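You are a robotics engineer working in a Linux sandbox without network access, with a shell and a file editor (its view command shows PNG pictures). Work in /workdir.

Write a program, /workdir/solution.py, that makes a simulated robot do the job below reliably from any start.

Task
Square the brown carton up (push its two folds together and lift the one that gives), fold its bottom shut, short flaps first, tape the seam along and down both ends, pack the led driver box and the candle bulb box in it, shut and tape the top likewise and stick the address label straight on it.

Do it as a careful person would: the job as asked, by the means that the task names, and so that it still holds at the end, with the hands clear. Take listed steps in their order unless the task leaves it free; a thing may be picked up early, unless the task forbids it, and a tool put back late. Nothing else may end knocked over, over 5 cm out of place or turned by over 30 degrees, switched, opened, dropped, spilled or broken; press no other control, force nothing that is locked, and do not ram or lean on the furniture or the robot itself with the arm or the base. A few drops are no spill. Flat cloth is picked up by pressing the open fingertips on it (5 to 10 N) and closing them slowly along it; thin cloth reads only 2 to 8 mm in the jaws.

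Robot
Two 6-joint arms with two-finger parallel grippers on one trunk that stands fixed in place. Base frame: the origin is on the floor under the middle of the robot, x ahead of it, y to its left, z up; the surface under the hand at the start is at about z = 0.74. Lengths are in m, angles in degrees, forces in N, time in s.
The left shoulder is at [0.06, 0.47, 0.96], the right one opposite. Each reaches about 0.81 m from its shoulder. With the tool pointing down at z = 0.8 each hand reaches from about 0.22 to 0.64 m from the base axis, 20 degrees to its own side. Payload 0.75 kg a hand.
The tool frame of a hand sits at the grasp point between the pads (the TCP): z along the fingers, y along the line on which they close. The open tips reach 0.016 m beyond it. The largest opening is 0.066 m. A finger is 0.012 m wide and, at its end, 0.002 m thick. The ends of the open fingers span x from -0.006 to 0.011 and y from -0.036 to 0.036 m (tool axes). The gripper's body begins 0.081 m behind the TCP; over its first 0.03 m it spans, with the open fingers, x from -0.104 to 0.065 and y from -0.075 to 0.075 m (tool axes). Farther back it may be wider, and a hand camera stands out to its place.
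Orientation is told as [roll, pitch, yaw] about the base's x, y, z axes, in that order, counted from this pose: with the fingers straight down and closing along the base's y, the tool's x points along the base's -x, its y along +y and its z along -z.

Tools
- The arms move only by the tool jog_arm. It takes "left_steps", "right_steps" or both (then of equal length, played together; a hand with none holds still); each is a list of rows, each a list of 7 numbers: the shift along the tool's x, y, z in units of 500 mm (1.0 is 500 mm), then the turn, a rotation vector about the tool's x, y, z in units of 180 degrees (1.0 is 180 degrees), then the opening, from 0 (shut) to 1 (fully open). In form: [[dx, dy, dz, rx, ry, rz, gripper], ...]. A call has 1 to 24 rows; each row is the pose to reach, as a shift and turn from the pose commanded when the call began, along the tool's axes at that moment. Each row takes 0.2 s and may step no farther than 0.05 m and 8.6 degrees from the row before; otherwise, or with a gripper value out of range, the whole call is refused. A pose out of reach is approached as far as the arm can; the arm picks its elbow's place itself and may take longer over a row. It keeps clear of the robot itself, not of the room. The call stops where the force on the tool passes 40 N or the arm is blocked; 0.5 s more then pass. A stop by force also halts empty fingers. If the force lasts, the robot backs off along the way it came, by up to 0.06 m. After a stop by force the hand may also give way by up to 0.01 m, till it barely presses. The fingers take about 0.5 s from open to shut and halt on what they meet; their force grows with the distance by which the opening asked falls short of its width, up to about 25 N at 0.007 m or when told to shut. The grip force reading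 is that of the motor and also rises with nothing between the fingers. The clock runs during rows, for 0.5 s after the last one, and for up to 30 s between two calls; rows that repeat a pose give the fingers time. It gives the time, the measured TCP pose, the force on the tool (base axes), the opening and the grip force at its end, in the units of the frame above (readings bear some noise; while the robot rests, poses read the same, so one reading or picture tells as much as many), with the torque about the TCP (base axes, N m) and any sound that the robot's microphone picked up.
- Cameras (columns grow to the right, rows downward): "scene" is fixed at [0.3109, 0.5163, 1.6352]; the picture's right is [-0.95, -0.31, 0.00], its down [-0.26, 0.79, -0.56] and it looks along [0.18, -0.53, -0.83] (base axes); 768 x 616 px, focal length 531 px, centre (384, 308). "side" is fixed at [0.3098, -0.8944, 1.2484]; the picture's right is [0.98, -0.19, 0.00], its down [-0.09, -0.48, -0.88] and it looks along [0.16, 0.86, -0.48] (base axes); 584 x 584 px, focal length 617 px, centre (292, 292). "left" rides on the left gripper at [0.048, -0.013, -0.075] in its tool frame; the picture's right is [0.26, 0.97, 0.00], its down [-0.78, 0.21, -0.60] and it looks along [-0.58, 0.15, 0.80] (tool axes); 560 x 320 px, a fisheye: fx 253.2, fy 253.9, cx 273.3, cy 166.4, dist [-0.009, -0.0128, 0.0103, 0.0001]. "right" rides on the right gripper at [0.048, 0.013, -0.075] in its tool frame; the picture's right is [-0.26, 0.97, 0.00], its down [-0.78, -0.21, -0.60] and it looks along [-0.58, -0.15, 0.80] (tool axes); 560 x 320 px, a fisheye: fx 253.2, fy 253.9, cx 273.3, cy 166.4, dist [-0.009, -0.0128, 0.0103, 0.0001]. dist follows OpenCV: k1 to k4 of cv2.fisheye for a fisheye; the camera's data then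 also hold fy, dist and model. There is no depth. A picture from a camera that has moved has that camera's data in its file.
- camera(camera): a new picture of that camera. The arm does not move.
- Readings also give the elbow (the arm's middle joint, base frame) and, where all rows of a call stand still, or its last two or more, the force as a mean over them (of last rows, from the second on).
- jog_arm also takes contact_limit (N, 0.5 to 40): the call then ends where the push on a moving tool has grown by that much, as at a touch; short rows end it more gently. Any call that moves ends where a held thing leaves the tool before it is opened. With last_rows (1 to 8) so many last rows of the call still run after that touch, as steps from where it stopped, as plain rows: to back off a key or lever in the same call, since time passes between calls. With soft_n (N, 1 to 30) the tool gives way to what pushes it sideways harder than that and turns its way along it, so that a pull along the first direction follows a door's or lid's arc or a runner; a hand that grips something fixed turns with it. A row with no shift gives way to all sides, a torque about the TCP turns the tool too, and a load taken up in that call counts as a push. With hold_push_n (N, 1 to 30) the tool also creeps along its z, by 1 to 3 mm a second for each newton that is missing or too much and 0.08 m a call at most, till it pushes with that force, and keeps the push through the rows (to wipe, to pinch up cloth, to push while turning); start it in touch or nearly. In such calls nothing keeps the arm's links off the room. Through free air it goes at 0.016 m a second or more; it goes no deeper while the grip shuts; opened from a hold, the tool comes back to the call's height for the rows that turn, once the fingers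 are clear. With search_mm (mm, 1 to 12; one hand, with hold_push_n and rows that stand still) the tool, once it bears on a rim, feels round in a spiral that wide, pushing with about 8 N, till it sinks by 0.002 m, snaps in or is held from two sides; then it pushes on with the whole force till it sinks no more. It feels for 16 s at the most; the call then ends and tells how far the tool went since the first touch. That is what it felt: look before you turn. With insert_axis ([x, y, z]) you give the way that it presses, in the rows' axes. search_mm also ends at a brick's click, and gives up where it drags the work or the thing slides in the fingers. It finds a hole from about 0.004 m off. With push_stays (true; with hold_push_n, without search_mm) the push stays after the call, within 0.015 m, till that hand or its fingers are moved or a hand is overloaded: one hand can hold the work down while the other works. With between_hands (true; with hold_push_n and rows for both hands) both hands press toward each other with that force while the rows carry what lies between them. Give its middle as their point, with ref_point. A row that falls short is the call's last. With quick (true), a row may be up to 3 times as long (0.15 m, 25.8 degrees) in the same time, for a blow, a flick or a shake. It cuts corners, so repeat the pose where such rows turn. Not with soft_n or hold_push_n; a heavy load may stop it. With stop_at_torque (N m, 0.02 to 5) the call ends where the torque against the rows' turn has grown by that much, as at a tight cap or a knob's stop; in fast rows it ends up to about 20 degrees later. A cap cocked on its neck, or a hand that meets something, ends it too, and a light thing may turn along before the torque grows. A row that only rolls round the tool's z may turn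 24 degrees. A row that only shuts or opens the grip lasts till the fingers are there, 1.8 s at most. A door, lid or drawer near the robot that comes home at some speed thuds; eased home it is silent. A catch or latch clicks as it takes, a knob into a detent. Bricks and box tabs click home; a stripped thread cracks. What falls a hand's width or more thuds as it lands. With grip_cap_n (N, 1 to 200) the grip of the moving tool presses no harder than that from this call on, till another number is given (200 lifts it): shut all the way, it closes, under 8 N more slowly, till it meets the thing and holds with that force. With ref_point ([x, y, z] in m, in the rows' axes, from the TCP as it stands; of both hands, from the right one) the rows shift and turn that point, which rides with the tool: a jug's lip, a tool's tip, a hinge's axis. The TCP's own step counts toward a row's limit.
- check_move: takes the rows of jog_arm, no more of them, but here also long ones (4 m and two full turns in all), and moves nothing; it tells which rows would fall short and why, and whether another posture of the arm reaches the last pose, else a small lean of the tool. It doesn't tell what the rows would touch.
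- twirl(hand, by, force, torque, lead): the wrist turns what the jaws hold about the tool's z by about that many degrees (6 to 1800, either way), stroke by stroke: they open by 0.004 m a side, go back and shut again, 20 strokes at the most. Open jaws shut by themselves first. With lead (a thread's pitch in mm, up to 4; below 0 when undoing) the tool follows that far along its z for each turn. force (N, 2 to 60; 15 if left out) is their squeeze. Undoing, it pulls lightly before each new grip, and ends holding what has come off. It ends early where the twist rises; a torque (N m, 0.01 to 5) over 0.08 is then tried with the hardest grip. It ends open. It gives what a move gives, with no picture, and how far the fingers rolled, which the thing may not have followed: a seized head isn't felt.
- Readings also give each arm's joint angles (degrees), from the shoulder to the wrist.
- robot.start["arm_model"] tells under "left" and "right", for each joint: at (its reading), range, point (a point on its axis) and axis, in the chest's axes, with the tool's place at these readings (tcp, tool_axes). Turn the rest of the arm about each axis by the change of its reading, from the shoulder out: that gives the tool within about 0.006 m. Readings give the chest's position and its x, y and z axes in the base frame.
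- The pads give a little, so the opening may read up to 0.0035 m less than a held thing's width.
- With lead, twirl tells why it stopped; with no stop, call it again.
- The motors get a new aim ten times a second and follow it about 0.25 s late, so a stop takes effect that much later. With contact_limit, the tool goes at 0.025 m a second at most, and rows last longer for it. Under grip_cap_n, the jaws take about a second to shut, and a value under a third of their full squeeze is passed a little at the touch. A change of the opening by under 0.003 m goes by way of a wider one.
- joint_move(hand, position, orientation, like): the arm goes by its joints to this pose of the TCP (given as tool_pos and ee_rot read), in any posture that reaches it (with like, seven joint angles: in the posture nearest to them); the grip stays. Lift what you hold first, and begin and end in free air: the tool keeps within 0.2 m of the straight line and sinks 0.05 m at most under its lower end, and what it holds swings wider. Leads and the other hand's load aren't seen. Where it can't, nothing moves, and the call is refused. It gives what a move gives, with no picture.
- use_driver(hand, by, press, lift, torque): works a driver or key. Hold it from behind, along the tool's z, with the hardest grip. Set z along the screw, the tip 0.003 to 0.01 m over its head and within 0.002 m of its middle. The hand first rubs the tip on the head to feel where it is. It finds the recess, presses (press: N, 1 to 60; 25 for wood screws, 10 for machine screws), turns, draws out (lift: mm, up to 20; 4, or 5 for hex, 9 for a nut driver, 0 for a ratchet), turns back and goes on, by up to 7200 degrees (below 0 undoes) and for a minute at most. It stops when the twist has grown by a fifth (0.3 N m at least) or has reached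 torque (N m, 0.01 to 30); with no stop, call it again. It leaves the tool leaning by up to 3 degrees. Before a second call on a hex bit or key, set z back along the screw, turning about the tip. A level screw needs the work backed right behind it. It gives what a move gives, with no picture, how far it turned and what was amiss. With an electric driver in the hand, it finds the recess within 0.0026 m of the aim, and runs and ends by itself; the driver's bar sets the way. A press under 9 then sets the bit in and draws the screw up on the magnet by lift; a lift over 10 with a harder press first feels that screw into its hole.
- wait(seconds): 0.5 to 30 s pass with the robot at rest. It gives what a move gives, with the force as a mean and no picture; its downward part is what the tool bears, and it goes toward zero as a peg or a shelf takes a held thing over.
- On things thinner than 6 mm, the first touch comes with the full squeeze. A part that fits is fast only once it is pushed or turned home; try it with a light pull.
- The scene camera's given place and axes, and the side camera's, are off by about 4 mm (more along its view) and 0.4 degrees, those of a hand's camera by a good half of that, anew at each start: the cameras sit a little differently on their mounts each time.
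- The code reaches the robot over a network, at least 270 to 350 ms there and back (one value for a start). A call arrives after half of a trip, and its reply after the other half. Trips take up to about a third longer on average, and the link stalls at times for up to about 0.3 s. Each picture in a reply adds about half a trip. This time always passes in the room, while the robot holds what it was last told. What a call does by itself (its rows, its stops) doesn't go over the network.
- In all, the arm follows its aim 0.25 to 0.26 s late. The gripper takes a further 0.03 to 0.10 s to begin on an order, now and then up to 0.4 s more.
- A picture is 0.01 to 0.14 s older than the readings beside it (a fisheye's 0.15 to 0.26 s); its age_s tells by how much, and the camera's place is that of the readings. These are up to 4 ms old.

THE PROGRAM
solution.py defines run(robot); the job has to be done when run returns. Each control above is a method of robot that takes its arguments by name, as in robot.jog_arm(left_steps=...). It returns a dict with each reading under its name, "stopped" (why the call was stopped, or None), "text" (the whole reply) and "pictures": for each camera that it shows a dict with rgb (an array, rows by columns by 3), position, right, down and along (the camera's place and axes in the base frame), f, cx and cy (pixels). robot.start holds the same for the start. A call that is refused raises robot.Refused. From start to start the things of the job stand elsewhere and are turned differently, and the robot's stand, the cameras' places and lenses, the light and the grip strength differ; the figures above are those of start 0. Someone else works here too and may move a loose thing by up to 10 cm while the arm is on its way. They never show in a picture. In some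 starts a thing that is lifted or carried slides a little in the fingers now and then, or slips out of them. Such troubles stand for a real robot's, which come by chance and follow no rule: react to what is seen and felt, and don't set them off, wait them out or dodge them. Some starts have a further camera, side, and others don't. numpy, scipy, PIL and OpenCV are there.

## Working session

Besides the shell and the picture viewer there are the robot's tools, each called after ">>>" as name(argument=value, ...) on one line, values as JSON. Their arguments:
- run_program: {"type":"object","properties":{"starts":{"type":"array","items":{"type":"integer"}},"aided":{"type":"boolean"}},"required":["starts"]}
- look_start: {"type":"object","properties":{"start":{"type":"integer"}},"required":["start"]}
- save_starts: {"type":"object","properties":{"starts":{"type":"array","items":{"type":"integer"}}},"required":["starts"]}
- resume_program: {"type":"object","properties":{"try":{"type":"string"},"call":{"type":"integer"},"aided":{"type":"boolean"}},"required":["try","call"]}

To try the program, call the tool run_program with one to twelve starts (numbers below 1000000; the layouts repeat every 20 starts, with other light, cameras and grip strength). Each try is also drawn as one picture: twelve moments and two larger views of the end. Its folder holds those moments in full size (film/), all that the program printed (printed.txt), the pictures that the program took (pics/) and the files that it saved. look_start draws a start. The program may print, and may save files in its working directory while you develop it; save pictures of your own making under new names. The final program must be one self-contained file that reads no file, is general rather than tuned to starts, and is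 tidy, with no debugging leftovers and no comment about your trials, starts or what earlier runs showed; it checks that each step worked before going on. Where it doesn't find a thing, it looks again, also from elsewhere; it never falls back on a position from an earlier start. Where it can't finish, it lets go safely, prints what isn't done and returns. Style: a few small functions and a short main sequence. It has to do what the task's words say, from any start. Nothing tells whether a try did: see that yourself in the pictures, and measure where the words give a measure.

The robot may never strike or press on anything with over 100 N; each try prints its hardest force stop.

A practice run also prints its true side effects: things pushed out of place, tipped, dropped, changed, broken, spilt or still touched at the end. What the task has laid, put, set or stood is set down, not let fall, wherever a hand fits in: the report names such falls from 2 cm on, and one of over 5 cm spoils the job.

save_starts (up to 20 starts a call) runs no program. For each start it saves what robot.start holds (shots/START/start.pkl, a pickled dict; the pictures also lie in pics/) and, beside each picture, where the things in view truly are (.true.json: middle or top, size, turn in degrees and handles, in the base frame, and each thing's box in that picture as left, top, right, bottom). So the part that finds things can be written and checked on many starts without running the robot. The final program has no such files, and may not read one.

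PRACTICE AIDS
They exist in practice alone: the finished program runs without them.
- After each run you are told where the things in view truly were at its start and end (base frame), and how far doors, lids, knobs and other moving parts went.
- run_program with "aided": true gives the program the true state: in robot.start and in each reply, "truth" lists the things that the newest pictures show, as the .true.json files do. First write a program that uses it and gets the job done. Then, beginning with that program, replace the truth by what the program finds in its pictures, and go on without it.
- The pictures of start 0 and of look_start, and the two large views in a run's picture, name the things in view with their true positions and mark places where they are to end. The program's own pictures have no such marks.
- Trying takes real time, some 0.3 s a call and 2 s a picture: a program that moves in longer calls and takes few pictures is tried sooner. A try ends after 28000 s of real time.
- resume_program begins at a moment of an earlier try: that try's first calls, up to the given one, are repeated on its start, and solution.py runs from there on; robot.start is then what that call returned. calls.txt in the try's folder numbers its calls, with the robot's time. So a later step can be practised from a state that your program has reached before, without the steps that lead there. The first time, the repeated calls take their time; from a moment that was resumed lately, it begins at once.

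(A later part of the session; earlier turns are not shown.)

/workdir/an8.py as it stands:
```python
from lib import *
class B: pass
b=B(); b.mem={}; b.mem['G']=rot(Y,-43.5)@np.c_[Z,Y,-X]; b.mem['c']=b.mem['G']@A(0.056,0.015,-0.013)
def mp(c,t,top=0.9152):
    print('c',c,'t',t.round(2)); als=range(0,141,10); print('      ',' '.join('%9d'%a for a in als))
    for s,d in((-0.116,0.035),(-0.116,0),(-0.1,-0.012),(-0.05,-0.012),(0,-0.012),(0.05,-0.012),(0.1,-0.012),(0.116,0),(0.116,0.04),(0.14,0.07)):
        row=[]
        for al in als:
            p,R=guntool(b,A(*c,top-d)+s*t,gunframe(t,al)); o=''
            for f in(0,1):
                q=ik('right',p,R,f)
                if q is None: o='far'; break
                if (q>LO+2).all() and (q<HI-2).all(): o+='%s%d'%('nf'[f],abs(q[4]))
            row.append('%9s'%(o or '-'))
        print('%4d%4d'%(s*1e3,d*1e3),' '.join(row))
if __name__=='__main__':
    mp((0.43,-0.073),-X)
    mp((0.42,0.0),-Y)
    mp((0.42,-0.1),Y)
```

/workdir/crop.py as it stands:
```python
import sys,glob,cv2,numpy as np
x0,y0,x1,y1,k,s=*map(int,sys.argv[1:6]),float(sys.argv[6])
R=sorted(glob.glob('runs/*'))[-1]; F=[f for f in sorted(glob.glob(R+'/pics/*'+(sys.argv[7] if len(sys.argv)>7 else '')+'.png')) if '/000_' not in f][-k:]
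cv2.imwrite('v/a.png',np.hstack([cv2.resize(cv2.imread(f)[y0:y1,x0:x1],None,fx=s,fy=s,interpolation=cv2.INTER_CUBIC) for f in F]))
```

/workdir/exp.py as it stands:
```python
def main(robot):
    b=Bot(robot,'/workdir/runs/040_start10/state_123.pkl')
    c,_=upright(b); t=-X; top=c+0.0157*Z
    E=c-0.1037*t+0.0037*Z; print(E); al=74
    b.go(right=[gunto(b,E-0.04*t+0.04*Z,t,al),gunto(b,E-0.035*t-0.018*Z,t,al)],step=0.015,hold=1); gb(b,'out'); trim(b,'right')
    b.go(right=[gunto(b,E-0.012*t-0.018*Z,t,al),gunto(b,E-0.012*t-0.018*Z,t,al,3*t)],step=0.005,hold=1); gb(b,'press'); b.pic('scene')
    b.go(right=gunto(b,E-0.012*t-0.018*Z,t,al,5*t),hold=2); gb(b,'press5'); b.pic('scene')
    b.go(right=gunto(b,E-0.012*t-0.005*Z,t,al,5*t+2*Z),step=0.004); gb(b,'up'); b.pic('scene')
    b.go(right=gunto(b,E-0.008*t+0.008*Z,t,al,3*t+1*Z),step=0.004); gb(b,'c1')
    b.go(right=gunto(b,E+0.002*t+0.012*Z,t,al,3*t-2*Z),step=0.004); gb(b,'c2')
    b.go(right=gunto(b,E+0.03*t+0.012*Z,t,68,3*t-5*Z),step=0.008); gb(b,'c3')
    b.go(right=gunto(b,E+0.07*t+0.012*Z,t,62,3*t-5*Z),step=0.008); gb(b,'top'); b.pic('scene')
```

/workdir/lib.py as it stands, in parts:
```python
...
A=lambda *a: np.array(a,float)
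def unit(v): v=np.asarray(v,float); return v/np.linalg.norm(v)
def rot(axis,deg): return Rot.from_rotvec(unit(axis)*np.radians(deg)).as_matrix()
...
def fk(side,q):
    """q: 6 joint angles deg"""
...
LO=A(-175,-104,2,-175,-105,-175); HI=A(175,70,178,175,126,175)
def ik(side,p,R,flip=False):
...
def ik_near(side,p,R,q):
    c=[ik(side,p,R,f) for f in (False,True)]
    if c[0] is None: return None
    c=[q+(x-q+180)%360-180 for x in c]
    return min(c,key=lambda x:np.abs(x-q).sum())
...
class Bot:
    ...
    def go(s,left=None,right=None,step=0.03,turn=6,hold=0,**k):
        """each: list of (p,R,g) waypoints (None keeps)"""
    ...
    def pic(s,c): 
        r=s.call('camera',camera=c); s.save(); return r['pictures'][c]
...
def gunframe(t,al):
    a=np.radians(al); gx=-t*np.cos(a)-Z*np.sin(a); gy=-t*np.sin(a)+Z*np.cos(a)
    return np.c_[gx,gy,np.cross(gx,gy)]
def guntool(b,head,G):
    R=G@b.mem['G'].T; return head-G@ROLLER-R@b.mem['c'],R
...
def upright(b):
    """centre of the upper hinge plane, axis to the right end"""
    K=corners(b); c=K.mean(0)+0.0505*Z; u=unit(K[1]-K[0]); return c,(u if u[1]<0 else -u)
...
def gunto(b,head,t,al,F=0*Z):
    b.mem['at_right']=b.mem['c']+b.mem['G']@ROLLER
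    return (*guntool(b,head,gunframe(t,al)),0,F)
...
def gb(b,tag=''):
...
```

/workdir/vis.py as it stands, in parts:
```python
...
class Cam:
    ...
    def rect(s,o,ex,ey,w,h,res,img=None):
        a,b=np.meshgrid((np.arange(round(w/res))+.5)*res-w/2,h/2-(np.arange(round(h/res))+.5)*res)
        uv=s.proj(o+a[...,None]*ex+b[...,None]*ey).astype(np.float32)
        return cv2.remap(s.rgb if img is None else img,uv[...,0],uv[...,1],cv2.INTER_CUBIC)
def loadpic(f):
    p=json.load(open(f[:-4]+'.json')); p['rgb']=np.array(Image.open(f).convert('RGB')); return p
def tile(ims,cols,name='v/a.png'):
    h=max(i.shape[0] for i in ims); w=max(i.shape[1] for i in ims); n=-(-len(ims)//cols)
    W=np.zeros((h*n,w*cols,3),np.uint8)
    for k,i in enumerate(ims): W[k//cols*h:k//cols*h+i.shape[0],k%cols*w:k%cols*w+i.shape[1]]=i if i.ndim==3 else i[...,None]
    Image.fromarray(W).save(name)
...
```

>>> resume_program(try="040_start10", call=123, aided=true)

```text
start 10: the program ran to its end; ended at 284 s after 0 calls; force stops 0; side effects: order back bottom is still touched; order front bottom is still touched; order gun is still touched; picture: runs/049_start10/film.png
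truly, at the start (base frame, m): brown carton middle [0.378, 0.083, 0.742], turned 9.0 degrees; led driver box middle [0.314, -0.302, 0.76], turned 55.0 degrees; brown carton inside top [0.385, 0.039, 0.813], turned 9.0 degrees; candle bulb box middle [0.453, -0.313, 0.76], turned 69.0 degrees; address label middle [0.622, -0.304, 0.815], turned -84.0 degrees; brown carton left bottom flap middle [0.362, -0.003, 0.748], turned to 0.0 degrees (shut 90.0, open 0.0); brown carton left wall middle [0.348, 0.078, 0.748], turned to 2.0 degrees (shut 90.0, open 0.0); brown carton front bottom flap middle [0.392, -0.002, 0.742], turned to 0.0 degrees (shut 90.0, open 0.0); brown carton left top flap middle [0.335, 0.16, 0.748], turned to 0.0 degrees (shut 90.0, open 0.0); brown carton front top flap middle [0.364, 0.168, 0.742], turned to 0.0 degrees (shut 90.0, open 0.0); label feeder middle [0.648, -0.301, 0.777], turned -84.0 degrees; brown carton back wall middle [0.516, 0.106, 0.751], turned to 178.0 degrees (shut 90.0, open 0.0); brown carton back bottom flap middle [0.53, 0.021, 0.751], turned to 0.0 degrees (shut 90.0, open 0.0); brown carton back top flap middle [0.502, 0.191, 0.751], turned to 0.0 degrees (shut 90.0, open 0.0); brown carton right bottom flap middle [0.559, 0.03, 0.744], turned to -0.0 degrees (shut 90.0, open 0.0); brown carton right top flap middle [0.532, 0.192, 0.744], turned to -0.0 degrees (shut 90.0, open 0.0)
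truly, at the end (base frame, m): brown carton middle [0.429, -0.145, 0.861], turned 1.0 degrees; led driver box middle [0.314, -0.302, 0.76], turned 55.0 degrees; brown carton inside top [0.428, -0.073, 0.906], turned 1.0 degrees; candle bulb box middle [0.453, -0.313, 0.76], turned 69.0 degrees; address label middle [0.622, -0.304, 0.815], turned -84.0 degrees; brown carton left bottom flap middle [0.365, -0.075, 0.905], turned to 95.5 degrees (shut 90.0, open 0.0); brown carton left wall middle [0.329, -0.074, 0.861], turned to 87.6 degrees (shut 90.0, open 0.0); brown carton back bottom flap middle [0.434, -0.037, 0.912], turned to 90.5 degrees (shut 90.0, open 0.0); brown carton front bottom flap middle [0.429, -0.109, 0.912], turned to 90.5 degrees (shut 90.0, open 0.0); blue tape gun middle [0.506, -0.072, 1.101], turned -3.0 degrees; brown carton back wall middle [0.433, -0.001, 0.861], turned to 92.4 degrees (shut 90.0, open 0.0); brown carton right bottom flap middle [0.497, -0.071, 0.904], turned to 96.0 degrees (shut 90.0, open 0.0); brown carton left top flap middle [0.329, -0.074, 0.779], turned to 0.0 degrees (shut 90.0, open 0.0); brown carton back top flap middle [0.433, -0.002, 0.775], turned to 1.6 degrees (shut 90.0, open 0.0); brown carton right wall middle [0.533, -0.072, 0.861], turned to 87.6 degrees (shut 90.0, open 0.0); brown carton front top flap middle [0.429, -0.144, 0.775], turned to 1.5 degrees (shut 90.0, open 0.0)
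truly, parts that move: brown carton left bottom flap turns from 90 (shut) to 0 (open) degrees: 0 at the start, 0 to 95.5 on the way, 95.5 at the end; brown carton left wall turns from 90 (shut) to 0 (open) degrees: 2 at the start, 2 to 87.6 on the way, 87.6 at the end; brown carton front bottom flap turns from 90 (shut) to 0 (open) degrees: 0 at the start, 0 to 90.5 on the way, 90.5 at the end; brown carton left top flap turns from 90 (shut) to 0 (open) degrees: 0 at the start, 0 to 0 on the way, 0 at the end; brown carton front top flap turns from 90 (shut) to 0 (open) degrees: 0 at the start, 0 to 1.6 on the way, 1.5 at the end; brown carton back wall turns from 90 (shut) to 0 (open) degrees: 178 at the start, 92.4 to 178 on the way, 92.4 at the end; brown carton back bottom flap turns from 90 (shut) to 0 (open) degrees: 0 at the start, 0 to 90.5 on the way, 90.5 at the end; brown carton back top flap turns from 90 (shut) to 0 (open) degrees: 0 at the start, 0 to 1.6 on the way, 1.6 at the end
```

```bash
cd /workdir && R=$(ls -d runs/* | sort -V | tail -1); cat $R/log.txt; python3 crop.py 220 190 340 330 4 3 scene
```

```text
[ 0.5344 -0.073   0.9152]
Traceback (most recent call last):
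  File "solution.py", line 6, in run
    exec(open('/workdir/exp.py').read(),globals()); main(robot)
                                                    ~~~~^^^^^^^
  File "<string>", line 5, in main
  File "/workdir/lib.py", line 130, in go
    return s.rows(out,**k)
           ~~~~~~^^^^^^^^^
  File "/workdir/lib.py", line 107, in rows
    if q is None or (q<LO-1).any() or (q>HI+1).any(): raise ValueError(f'out of reach {h} {p} {q}')
                                                      ^^^^^^^^^^^^^^^^^^^^^^^^^^^^^^^^^^^^^^^^^^^^^
ValueError: out of reach right [ 0.5536 -0.0861  1.1539] None
Traceback (most recent call last):
  File "/workdir/crop.py", line 4, in <module>
    cv2.imwrite('v/a.png',np.hstack([cv2.resize(cv2.imread(f)[y0:y1,x0:x1],None,fx=s,fy=s,interpolation=cv2.INTER_CUBIC) for f in F]))
                          ~~~~~~~~~^^^^^^^^^^^^^^^^^^^^^^^^^^^^^^^^^^^^^^^^^^^^^^^^^^^^^^^^^^^^^^^^^^^^^^^^^^^^^^^^^^^^^^^^^^^^^^^^^^
ValueError: need at least one array to concatenate
```

View /workdir/v/a.png

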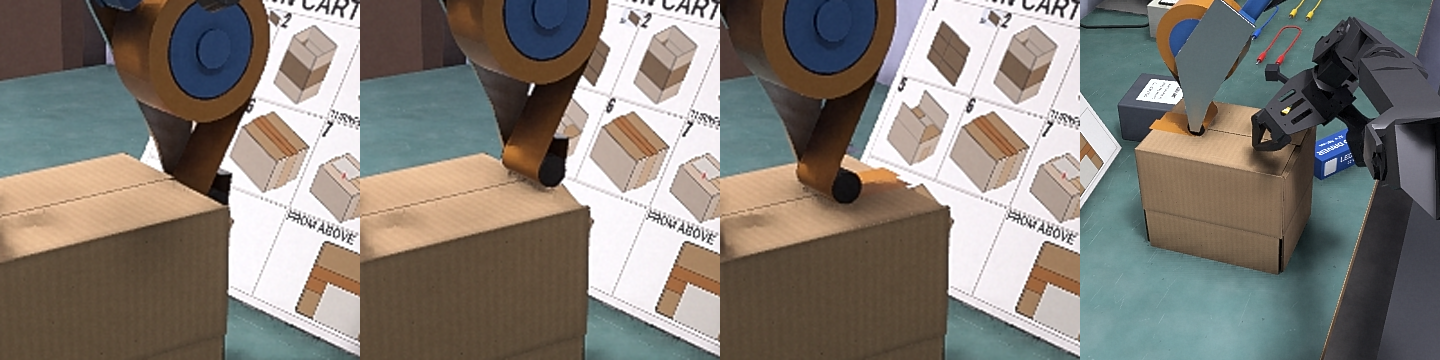

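```bash
cd /workdir && sed -i 's/al=74/al=73/; s/gunto(b,E-0.04\*t+0.04\*Z,t,al),gunto(b,E-0.035\*t-0.018\*Z,t,al)/gunto(b,E-0.03*t+0.03*Z,t,62),gunto(b,E-0.028*t-0.02*Z,t,68),gunto(b,E-0.02*t-0.025*Z,t,al)/' exp.py && python3 dry.py
```

```text
 ok
```

>>> resume_program(try="040_start10", call=123, aided=true)

```text
start 10: the program ran to its end; ended at 302 s after 12 calls; force stops 0; side effects: order back bottom is still touched; order front bottom is still touched; order gun is still touched; picture: runs/050_start10/film.png
truly, at the start (base frame, m): brown carton middle [0.378, 0.083, 0.742], turned 9.0 degrees; led driver box middle [0.314, -0.302, 0.76], turned 55.0 degrees; brown carton inside top [0.385, 0.039, 0.813], turned 9.0 degrees; candle bulb box middle [0.453, -0.313, 0.76], turned 69.0 degrees; address label middle [0.622, -0.304, 0.815], turned -84.0 degrees; brown carton left bottom flap middle [0.362, -0.003, 0.748], turned to 0.0 degrees (shut 90.0, open 0.0); brown carton left wall middle [0.348, 0.078, 0.748], turned to 2.0 degrees (shut 90.0, open 0.0); brown carton front bottom flap middle [0.392, -0.002, 0.742], turned to 0.0 degrees (shut 90.0, open 0.0); brown carton left top flap middle [0.335, 0.16, 0.748], turned to 0.0 degrees (shut 90.0, open 0.0); brown carton front top flap middle [0.364, 0.168, 0.742], turned to 0.0 degrees (shut 90.0, open 0.0); label feeder middle [0.648, -0.301, 0.777], turned -84.0 degrees; brown carton back wall middle [0.516, 0.106, 0.751], turned to 178.0 degrees (shut 90.0, open 0.0); brown carton back bottom flap middle [0.53, 0.021, 0.751], turned to 0.0 degrees (shut 90.0, open 0.0); brown carton back top flap middle [0.502, 0.191, 0.751], turned to 0.0 degrees (shut 90.0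, open 0.0); brown carton right bottom flap middle [0.559, 0.03, 0.744], turned to -0.0 degrees (shut 90.0, open 0.0); brown carton right top flap middle [0.532, 0.192, 0.744], turned to -0.0 degrees (shut 90.0, open 0.0)
truly, at the end (base frame, m): brown carton middle [0.429, -0.145, 0.861], turned 1.0 degrees; led driver box middle [0.314, -0.302, 0.76], turned 55.0 degrees; brown carton inside top [0.428, -0.073, 0.906], turned 1.0 degrees; candle bulb box middle [0.453, -0.313, 0.76], turned 69.0 degrees; address label middle [0.622, -0.304, 0.815], turned -84.0 degrees; brown carton left bottom flap middle [0.365, -0.075, 0.905], turned to 95.5 degrees (shut 90.0, open 0.0); brown carton left wall middle [0.329, -0.074, 0.861], turned to 87.7 degrees (shut 90.0, open 0.0); brown carton back bottom flap middle [0.433, -0.037, 0.912], turned to 90.6 degrees (shut 90.0, open 0.0); brown carton front bottom flap middle [0.429, -0.109, 0.912], turned to 90.5 degrees (shut 90.0, open 0.0); blue tape gun middle [0.441, -0.071, 1.066], turned -5.0 degrees; brown carton back wall middle [0.433, -0.001, 0.861], turned to 92.3 degrees (shut 90.0, open 0.0); brown carton right bottom flap middle [0.497, -0.071, 0.904], turned to 96.0 degrees (shut 90.0, open 0.0); brown carton left top flap middle [0.329, -0.074, 0.779], turned to 0.0 degrees (shut 90.0, open 0.0); brown carton back top flap middle [0.433, -0.002, 0.775], turned to 1.7 degrees (shut 90.0, open 0.0); brown carton right wall middle [0.533, -0.072, 0.861], turned to 87.7 degrees (shut 90.0, open 0.0); brown carton front top flap middle [0.429, -0.144, 0.775], turned to 1.4 degrees (shut 90.0, open 0.0)
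truly, parts that move: brown carton left bottom flap turns from 90 (shut) to 0 (open) degrees: 0 at the start, 0 to 95.5 on the way, 95.5 at the end; brown carton left wall turns from 90 (shut) to 0 (open) degrees: 2 at the start, 2 to 87.7 on the way, 87.7 at the end; brown carton front bottom flap turns from 90 (shut) to 0 (open) degrees: 0 at the start, 0 to 90.5 on the way, 90.5 at the end; brown carton left top flap turns from 90 (shut) to 0 (open) degrees: 0 at the start, 0 to 0 on the way, 0 at the end; brown carton front top flap turns from 90 (shut) to 0 (open) degrees: 0 at the start, 0 to 1.6 on the way, 1.4 at the end; brown carton back wall turns from 90 (shut) to 0 (open) degrees: 178 at the start, 92.3 to 178 on the way, 92.3 at the end; brown carton back bottom flap turns from 90 (shut) to 0 (open) degrees: 0 at the start, 0 to 90.6 on the way, 90.6 at the end; brown carton back top flap turns from 90 (shut) to 0 (open) degrees: 0 at the start, 0 to 1.7 on the way, 1.7 at the end
```

```bash
cd /workdir && R=$(ls -d runs/* | sort -V | tail -1); cat $R/log.txt; python3 crop.py 220 190 340 330 4 3 scene
```

```text
[ 0.5344 -0.073   0.9152]
[124] out e[-7 -1 17] F[-11 -6 -9] piv43 pry-0.1 al70 roller[557 -76 909] c[429 -145 861] y1
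[125] press e[-6 3 -8] F[14 7 -1] piv44 pry0.5 al71 roller[548 -76 890] c[429 -145 861] y1
[127] press5 e[-8 3 -10] F[12 4 -4] piv44 pry1.3 al71 roller[546 -76 887] c[429 -145 861] y1
[129] up e[-12 8 4] F[-8 -6 -7] piv44 pry2.1 al70 roller[546 -68 915] c[429 -145 861] y1
[131] c1 e[-10 8 -3] F[4 1 -8] piv44 pry1.2 al71 roller[540 -68 920] c[429 -145 861] y1
[132] c2 e[-4 2 -9] F[16 8 2] piv44 pry1.3 al70 roller[540 -76 919] c[429 -145 861] y1
  >> 133 heard: rip
[133] c3 e[4 -5 -17] F[14 6 2] piv43 pry6.9 al58 roller[540 -82 919] c[429 -145 861] y1
  >> 134 heard: rip
[134] top e[-10 5 -15] F[6 4 4] piv46 pry9.7 al51 roller[492 -80 925] c[429 -145 861] y1
```

View /workdir/v/a.png

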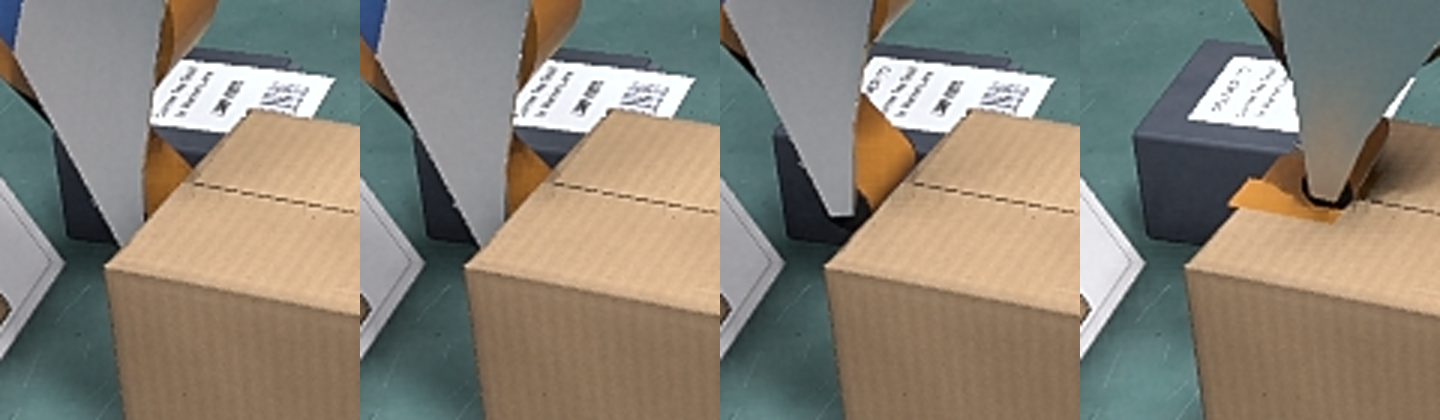

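```bash
cd /workdir && cat > exp.py <<'E'
def main(robot):
    b=Bot(robot,'/workdir/runs/050_start10/state_127.pkl')
    c,_=upright(b); t=-X; top=c+0.0157*Z
    E=c-0.1037*t+0.0037*Z; print(E); al=74
    b.go(right=gunto(b,E-0.012*t-0.013*Z,t,al,5*t),hold=2); gb(b,'press5'); b.pic('side')
    for F in (7,9):
        b.go(right=gunto(b,E-0.012*t-0.011*Z,t,al,F*t),hold=4); gb(b,f'press{F}'); b.pic('side')
    b.go(right=[gunto(b,E-0.02*t-0.011*Z,t,70),gunto(b,E-0.02*t+0.03*Z,t,62),gunto(b,E+0.04*t+0.03*Z,t,62),gunto(b,E+0.04*t+0.012*Z,t,62)],step=0.008); gb(b,'over'); b.pic('side')
    for F in (1.5,3,4.5,6):
        b.go(right=gunto(b,E+0.04*t+0.012*Z,t,62,-F*Z),hold=3); gb(b,f'top{F}'); b.pic('side')
E
python3 dry.py
```

```text
 ok
```

>>> resume_program(try="050_start10", call=127, aided=true)

```text
start 10: the program ran to its end; ended at 312 s after 16 calls; force stops 0; side effects: order back bottom is still touched; order front bottom is still touched; order gun is still touched; picture: runs/051_start10/film.png
truly, at the start (base frame, m): brown carton middle [0.378, 0.083, 0.742], turned 9.0 degrees; led driver box middle [0.314, -0.302, 0.76], turned 55.0 degrees; brown carton inside top [0.385, 0.039, 0.813], turned 9.0 degrees; candle bulb box middle [0.453, -0.313, 0.76], turned 69.0 degrees; address label middle [0.622, -0.304, 0.815], turned -84.0 degrees; brown carton left bottom flap middle [0.362, -0.003, 0.748], turned to 0.0 degrees (shut 90.0, open 0.0); brown carton left wall middle [0.348, 0.078, 0.748], turned to 2.0 degrees (shut 90.0, open 0.0); brown carton front bottom flap middle [0.392, -0.002, 0.742], turned to 0.0 degrees (shut 90.0, open 0.0); brown carton left top flap middle [0.335, 0.16, 0.748], turned to 0.0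 degrees (shut 90.0, open 0.0); brown carton front top flap middle [0.364, 0.168, 0.742], turned to 0.0 degrees (shut 90.0, open 0.0); label feeder middle [0.648, -0.301, 0.777], turned -84.0 degrees; brown carton back wall middle [0.516, 0.106, 0.751], turned to 178.0 degrees (shut 90.0, open 0.0); brown carton back bottom flap middle [0.53, 0.021, 0.751], turned to 0.0 degrees (shut 90.0, open 0.0); brown carton back top flap middle [0.502, 0.191, 0.751], turned to 0.0 degrees (shut 90.0, open 0.0); brown carton right bottom flap middle [0.559, 0.03, 0.744], turned to -0.0 degrees (shut 90.0, open 0.0); brown carton right top flap middle [0.532, 0.192, 0.744], turned to -0.0 degrees (shut 90.0, open 0.0)
truly, at the end (base frame, m): brown carton middle [0.429, -0.145, 0.861], turned 1.0 degrees; led driver box middle [0.314, -0.302, 0.76], turned 55.0 degrees; brown carton inside top [0.428, -0.073, 0.906], turned 1.0 degrees; candle bulb box middle [0.453, -0.313, 0.76], turned 69.0 degrees; address label middle [0.622, -0.304, 0.815], turned -84.0 degrees; brown carton left bottom flap middle [0.365, -0.075, 0.905], turned to 95.5 degrees (shut 90.0, open 0.0); brown carton left wall middle [0.329, -0.074, 0.861], turned to 87.7 degrees (shut 90.0, open 0.0); brown carton back bottom flap middle [0.433, -0.037, 0.912], turned to 90.6 degrees (shut 90.0, open 0.0); brown carton front bottom flap middle [0.429, -0.109, 0.912], turned to 90.5 degrees (shut 90.0, open 0.0); blue tape gun middle [0.471, -0.071, 1.071], turned -1.0 degrees; brown carton back wall middle [0.433, -0.001, 0.861], turned to 92.3 degrees (shut 90.0, open 0.0); brown carton right bottom flap middle [0.497, -0.071, 0.904], turned to 96.1 degrees (shut 90.0, open 0.0); brown carton left top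 flap middle [0.329, -0.074, 0.779], turned to 0.0 degrees (shut 90.0, open 0.0); brown carton back top flap middle [0.433, -0.002, 0.775], turned to 1.6 degrees (shut 90.0, open 0.0); brown carton right wall middle [0.533, -0.072, 0.861], turned to 87.7 degrees (shut 90.0, open 0.0); brown carton front top flap middle [0.429, -0.144, 0.775], turned to 1.4 degrees (shut 90.0, open 0.0)
truly, parts that move: brown carton left bottom flap turns from 90 (shut) to 0 (open) degrees: 0 at the start, 0 to 95.5 on the way, 95.5 at the end; brown carton left wall turns from 90 (shut) to 0 (open) degrees: 2 at the start, 2 to 87.7 on the way, 87.7 at the end; brown carton front bottom flap turns from 90 (shut) to 0 (open) degrees: 0 at the start, 0 to 90.5 on the way, 90.5 at the end; brown carton left top flap turns from 90 (shut) to 0 (open) degrees: 0 at the start, 0 to 0 on the way, 0 at the end; brown carton front top flap turns from 90 (shut) to 0 (open) degrees: 0 at the start, 0 to 1.6 on the way, 1.4 at the end; brown carton back wall turns from 90 (shut) to 0 (open) degrees: 178 at the start, 92.3 to 178 on the way, 92.3 at the end; brown carton back bottom flap turns from 90 (shut) to 0 (open) degrees: 0 at the start, 0 to 90.6 on the way, 90.6 at the end; brown carton back top flap turns from 90 (shut) to 0 (open) degrees: 0 at the start, 0 to 1.6 on the way, 1.6 at the end
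```

```bash
cd /workdir && R=$(ls -d runs/* | sort -V | tail -1); cat $R/log.txt; python3 crop.py 275 175 355 265 8 2.2 side
```

```text
[ 0.5344 -0.073   0.9152]
[128] press5 e[-10 5 -4] F[-10 -6 -8] piv44 pry1.7 al71 roller[547 -73 899] c[429 -145 861] y1
[130] press7 e[-12 5 -5] F[-8 -6 -9] piv43 pry2.7 al71 roller[546 -72 899] c[429 -145 861] y1
  >> 132 heard: rip
[132] press9 e[-15 7 -6] F[-7 -6 -7] piv44 pry4.8 al70 roller[546 -73 898] c[429 -145 861] y1
[134] over e[-4 4 -4] F[6 6 2] piv44 pry0.1 al58 roller[503 -72 926] c[429 -145 861] y1
  >> 136 heard: rip
[136] top1.5 e[-4 4 -4] F[5 6 0] piv44 pry-0.0 al58 roller[503 -72 926] c[429 -145 861] y1
[138] top3 e[-4 4 -4] F[5 4 2] piv44 pry-0.1 al58 roller[503 -72 926] c[429 -145 861] y1
[140] top4.5 e[-5 4 -5] F[3 3 3] piv43 pry0.8 al58 roller[506 -71 926] c[429 -145 861] y1
[142] top6 e[-5 3 -5] F[3 3 6] piv44 pry0.4 al58 roller[504 -74 925] c[429 -145 861] y1
```

View /workdir/v/a.png

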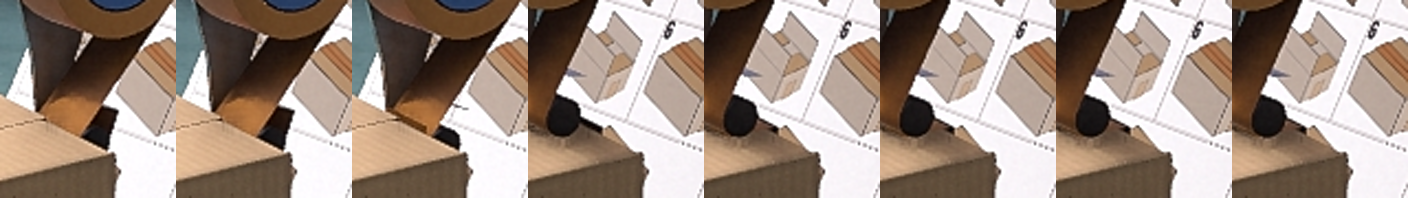

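```bash
cd /workdir && cat > an12.py <<'E'
from lib import *
import glob,matplotlib
E
python3 -c "import matplotlib" 2>&1 | tail -1; cat > an12.py <<'E'
from lib import *
import glob,cv2
tiles=[]
for s in range(20):
    T={}
    for f in glob.glob(f'shots/{s}/pics/*.true.json'):
        for t in json.load(open(f))['things']: T[t['name']]=t
    S=400; im=np.full((int(0.75*S),int(1.2*S),3),255,np.uint8)
    px=lambda p:(int((0.5-p[1])*S),int((0.92-p[0])*S))
    for x in(0.2,0.4,0.6,0.8): cv2.line(im,px((x,0.5)),px((x,-0.7)),(220,220,220))
    for y in(0.4,0.2,0,-0.2,-0.4,-0.6): cv2.line(im,px((0.17,y)),px((0.92,y)),(220,220,220) if y else (150,150,150))
    def box(c,yaw,L,W,col,th=1):
        R=rot(Z,yaw); P=[px(A(*c[:2],0)+R@A(a*L/2,b*W/2,0)) for a,b in((1,1),(1,-1),(-1,-1),(-1,1))]
        cv2.polylines(im,[np.array(P)],True,col,th); return R
    for n,t in T.items():
        if n=='brown carton':
            R=rot(Z,t['yaw']); o=A(*t['centre'])+0.07*R[:,0]; box(o,t['yaw'],0.342,0.242,(40,100,170),2); cv2.arrowedLine(im,px(o),px(o+0.1*R[:,0]),(40,100,170))
        elif 'size' in t and 'centre' in t and 'carton ' not in n.replace('carton leaflet',''):
            col={'led driver box':(255,0,0),'candle bulb box':(0,200,220),'label feeder':(0,0,0),'address label':(0,0,255),'blue tape gun':(200,0,200),'carton leaflet':(0,160,0)}.get(n,(160,160,160))
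            box(t['centre'],t['yaw'],*t['size'][:2],col,1 if col==(160,160,160) else 2)
    cv2.putText(im,str(s),(3,18),0,0.6,(0,0,0),2); cv2.rectangle(im,(0,0),(im.shape[1]-1,im.shape[0]-1),(0,0,0)); tiles.append(im)
cv2.imwrite('v/a.png',np.vstack([np.hstack(tiles[i*4:i*4+4]) for i in range(5)]))
E
python3 an12.py
```

```text
ModuleNotFoundError: No module named 'matplotlib'
```

View /workdir/v/a.png

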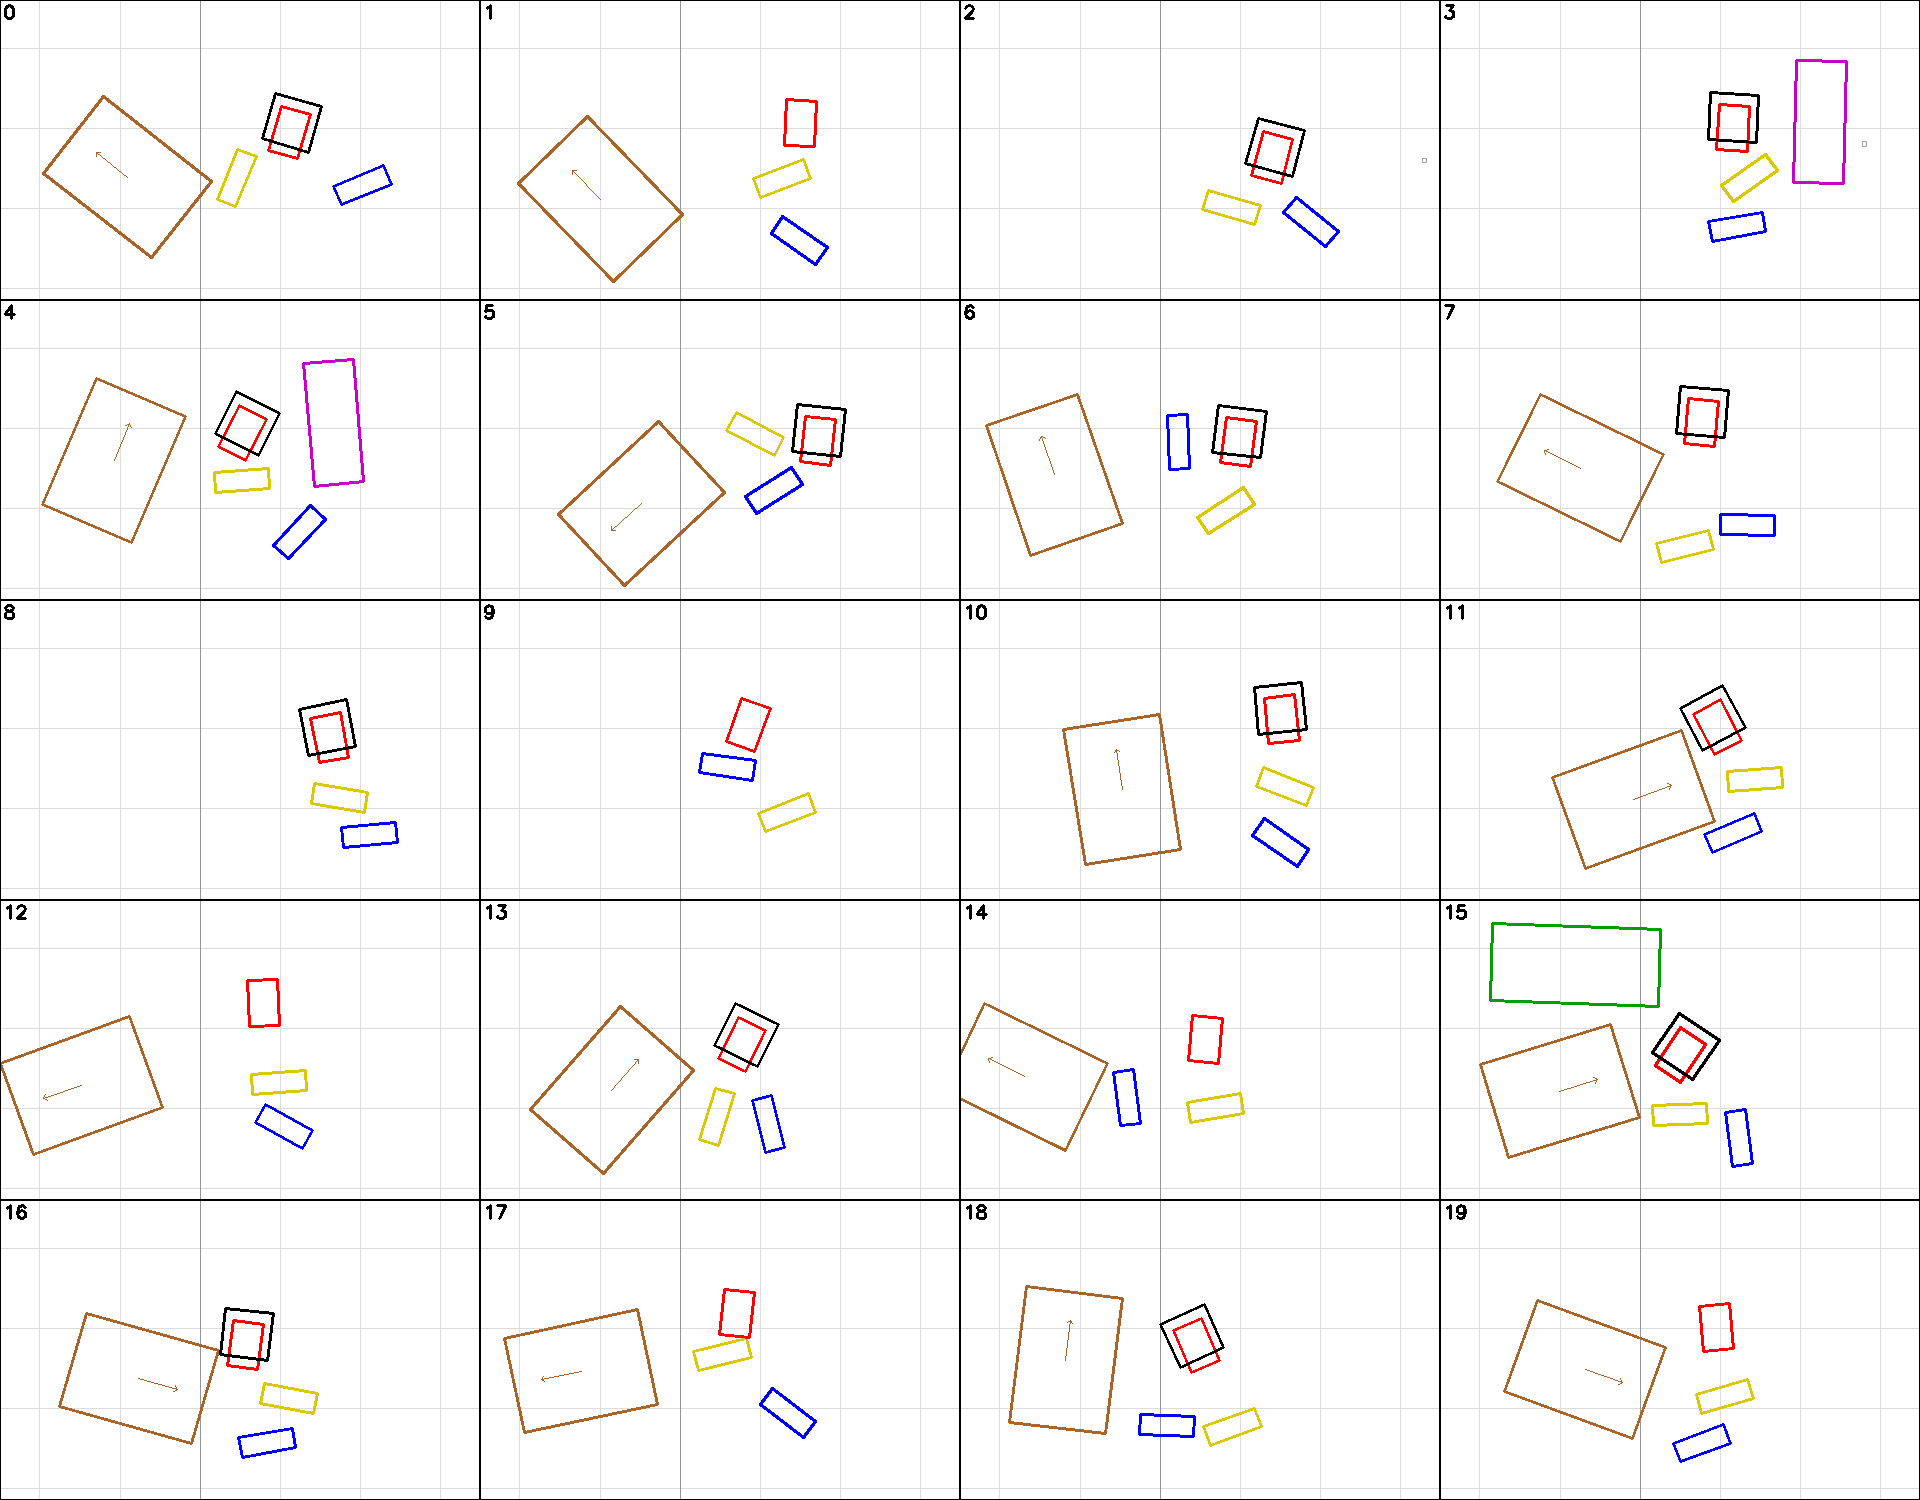

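```bash
cd /workdir && cat > an13.py <<'E'
from an8 import *
import glob
pts=[]
for s in range(20):
    T={}
    for f in glob.glob(f'shots/{s}/pics/*.true.json'):
        for t in json.load(open(f))['things']: T[t['name']]=t
    L=T['address label']; R=rot(Z,L['yaw']); c=A(*L['centre']); d=R[:,1]*np.sign(R[0,1])
    pts+=[c+R@A(a*.038,k*.057,0) for a in(1,0,-1) for k in(1,-1)]+[c+0.026*d+R@A(a*.06,k*.059,0) for a in(1,0,-1) for k in(1,-1)]
pts=np.array(pts); print('nearest',pts[np.argsort(pts[:,0])[:5],:2].round(3).tolist())
def path(a0=62):
    return [(-0.135,0.015,a0),(-0.116,0.015,a0),(-0.116,-0.01,a0)]+[(s,-0.012,np.interp(s,[-0.1,0.1],[a0,48])) for s in np.linspace(-0.1,0.1,9)]+[(0.13,0,44),(0.116,0.03,40),(0.116,0.055,40),(0.116,0.055,50),(0.116,0.055,58),(0.14,0.055,50)]
def test(c,ps):
    t=rot(Z,ps)@-X; out=[]
    for f in(0,1):
        m=999; reach=0
        for top in(0.915,0.848):
            Q=[]
            for s,d,al in path():
                p,R=guntool(b,A(*c,top-d)+s*t,gunframe(t,al)); reach=max(reach,np.linalg.norm(p-0.1997*R[:,2]-A(.06,-.47,.96)))
                q=ik('right',p,R,f) if not Q else ik_near('right',p,R,Q[-1])
                if q is None: return '-'
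                Q.append(q)
            Q=np.array(Q); m=min(m,(Q-LO).min(),(HI-Q).min())
        out.append((m,reach,f))
    m,reach,f=max(out); n=np.cross(Z,t); D=pts-A(*c,0)
    cl=np.hypot(np.maximum(np.abs(D@t)-0.104,0),np.maximum(np.abs(D@n)-0.074,0)).min()
    return '%d/%d/%d%s'%(m,reach*1e3,cl*1e3,'nf'[f])
print(' '*14,''.join('%14d'%p for p in(-40,-35,-30,-25,-20,20,30)))
for c in[(x,y) for x in(0.35,0.37,0.39) for y in(-0.06,-0.02,0,0.02,0.04)]:
    print('%14s'%str(c),''.join('%14s'%test(c,ps) for ps in(-40,-35,-30,-25,-20,20,30)))
E
python3 an13.py
```

```text
nearest [[0.462, -0.303], [0.463, -0.101], [0.471, -0.132], [0.472, -0.266], [0.48, -0.33]]
                          -40           -35           -30           -25           -20            20            30
 (0.35, -0.06)      17/569/7f    23/541/11f    19/512/14f    10/483/16f     0/454/16f   -262/509/2n     13/532/8n
 (0.35, -0.02)              -    20/577/33f    22/548/34f    14/519/32f     5/489/30f  -134/532/19n    19/554/29n
     (0.35, 0)              -    17/596/45f    23/566/44f    15/537/41f     7/507/37f  -124/544/32n    20/566/38n
  (0.35, 0.02)              -             -    23/584/54f    17/555/49f     9/525/43f  -115/556/40n    15/578/53n
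  (0.35, 0.04)              -             -    17/603/64f    17/573/58f    10/542/54f  -107/569/54n    11/591/71n
 (0.37, -0.06)      19/567/0f     23/538/0f     15/509/0f      6/480/0f     -2/464/0f   -122/523/0n     15/546/0n
 (0.37, -0.02)     12/604/11f    22/575/17f    19/545/17f    11/515/14f     2/488/11f   -134/545/9n    21/568/10n
     (0.37, 0)              -    19/593/28f    20/563/27f    12/533/23f     4/503/18f  -140/557/13n    24/579/26n
  (0.37, 0.02)              -             -    21/582/37f    14/552/31f     6/521/26f  -146/569/26n    27/591/43n
  (0.37, 0.04)              -             -    19/600/47f    15/570/42f     7/539/41f  -151/581/45n    17/604/61n
 (0.39, -0.06)      21/565/0f     20/536/0f     12/507/0f      3/477/0f    -63/474/0n   -100/537/0n     17/560/0n
 (0.39, -0.02)      15/602/0f     23/573/1f     16/543/0f      8/513/0f      0/499/0f   -111/559/0n     23/581/0n
     (0.39, 0)              -    21/591/12f     17/561/9f     10/531/5f      1/511/0f   -117/570/1n    26/593/16n
  (0.39, 0.02)              -             -    18/580/19f    11/549/14f     3/525/15f  -152/582/19n    15/605/33n
  (0.39, 0.04)              -             -    19/598/31f    12/568/27f     5/538/22f  -143/594/38n             -
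```

```bash
cd /workdir && cat > an14.py <<'E'
from vis import *
import glob
st=pickle.load(open('runs/047_start10/state_158.pkl','rb')); L=st['last']
q=np.delete(np.array(L['left_joint angles']),2)+st['dq']['left']; p,R,_=fk('left',q)
cam=Cam(loadpic(sorted(glob.glob('runs/047_start10/pics/*side.png'))[-1])); ims=[]
im=cam.rect(p-0.05*R[:,2],R[:,1],-R[:,2],0.2,0.16,0.0003)
for k in range(-8,9,2):
    x=int((0.1+k*0.01)/0.0003); cv2.line(im,(x,0),(x,im.shape[0]),(255,255,0) if k==0 else (0,255,255),1)
for k in range(0,14,2):
    y=int((0.08+0.066-k*0.01)/0.0003); cv2.line(im,(0,y),(im.shape[1],y),(0,255,255),1); cv2.putText(im,str(k*10),(2,y-2),0,0.45,(255,0,0),1)
im=(255*(im/255.)**0.6).astype(np.uint8); tile([im],1); print(L['left_grip_width'],R.round(2),unit(p-cam.p)@R)
E
python3 an14.py
```

```text
0.064 [[-0.02 -1.   -0.  ]
 [-0.65  0.01 -0.76]
 [ 0.76 -0.01 -0.65]] [-0.7961 -0.4108 -0.4444]
```

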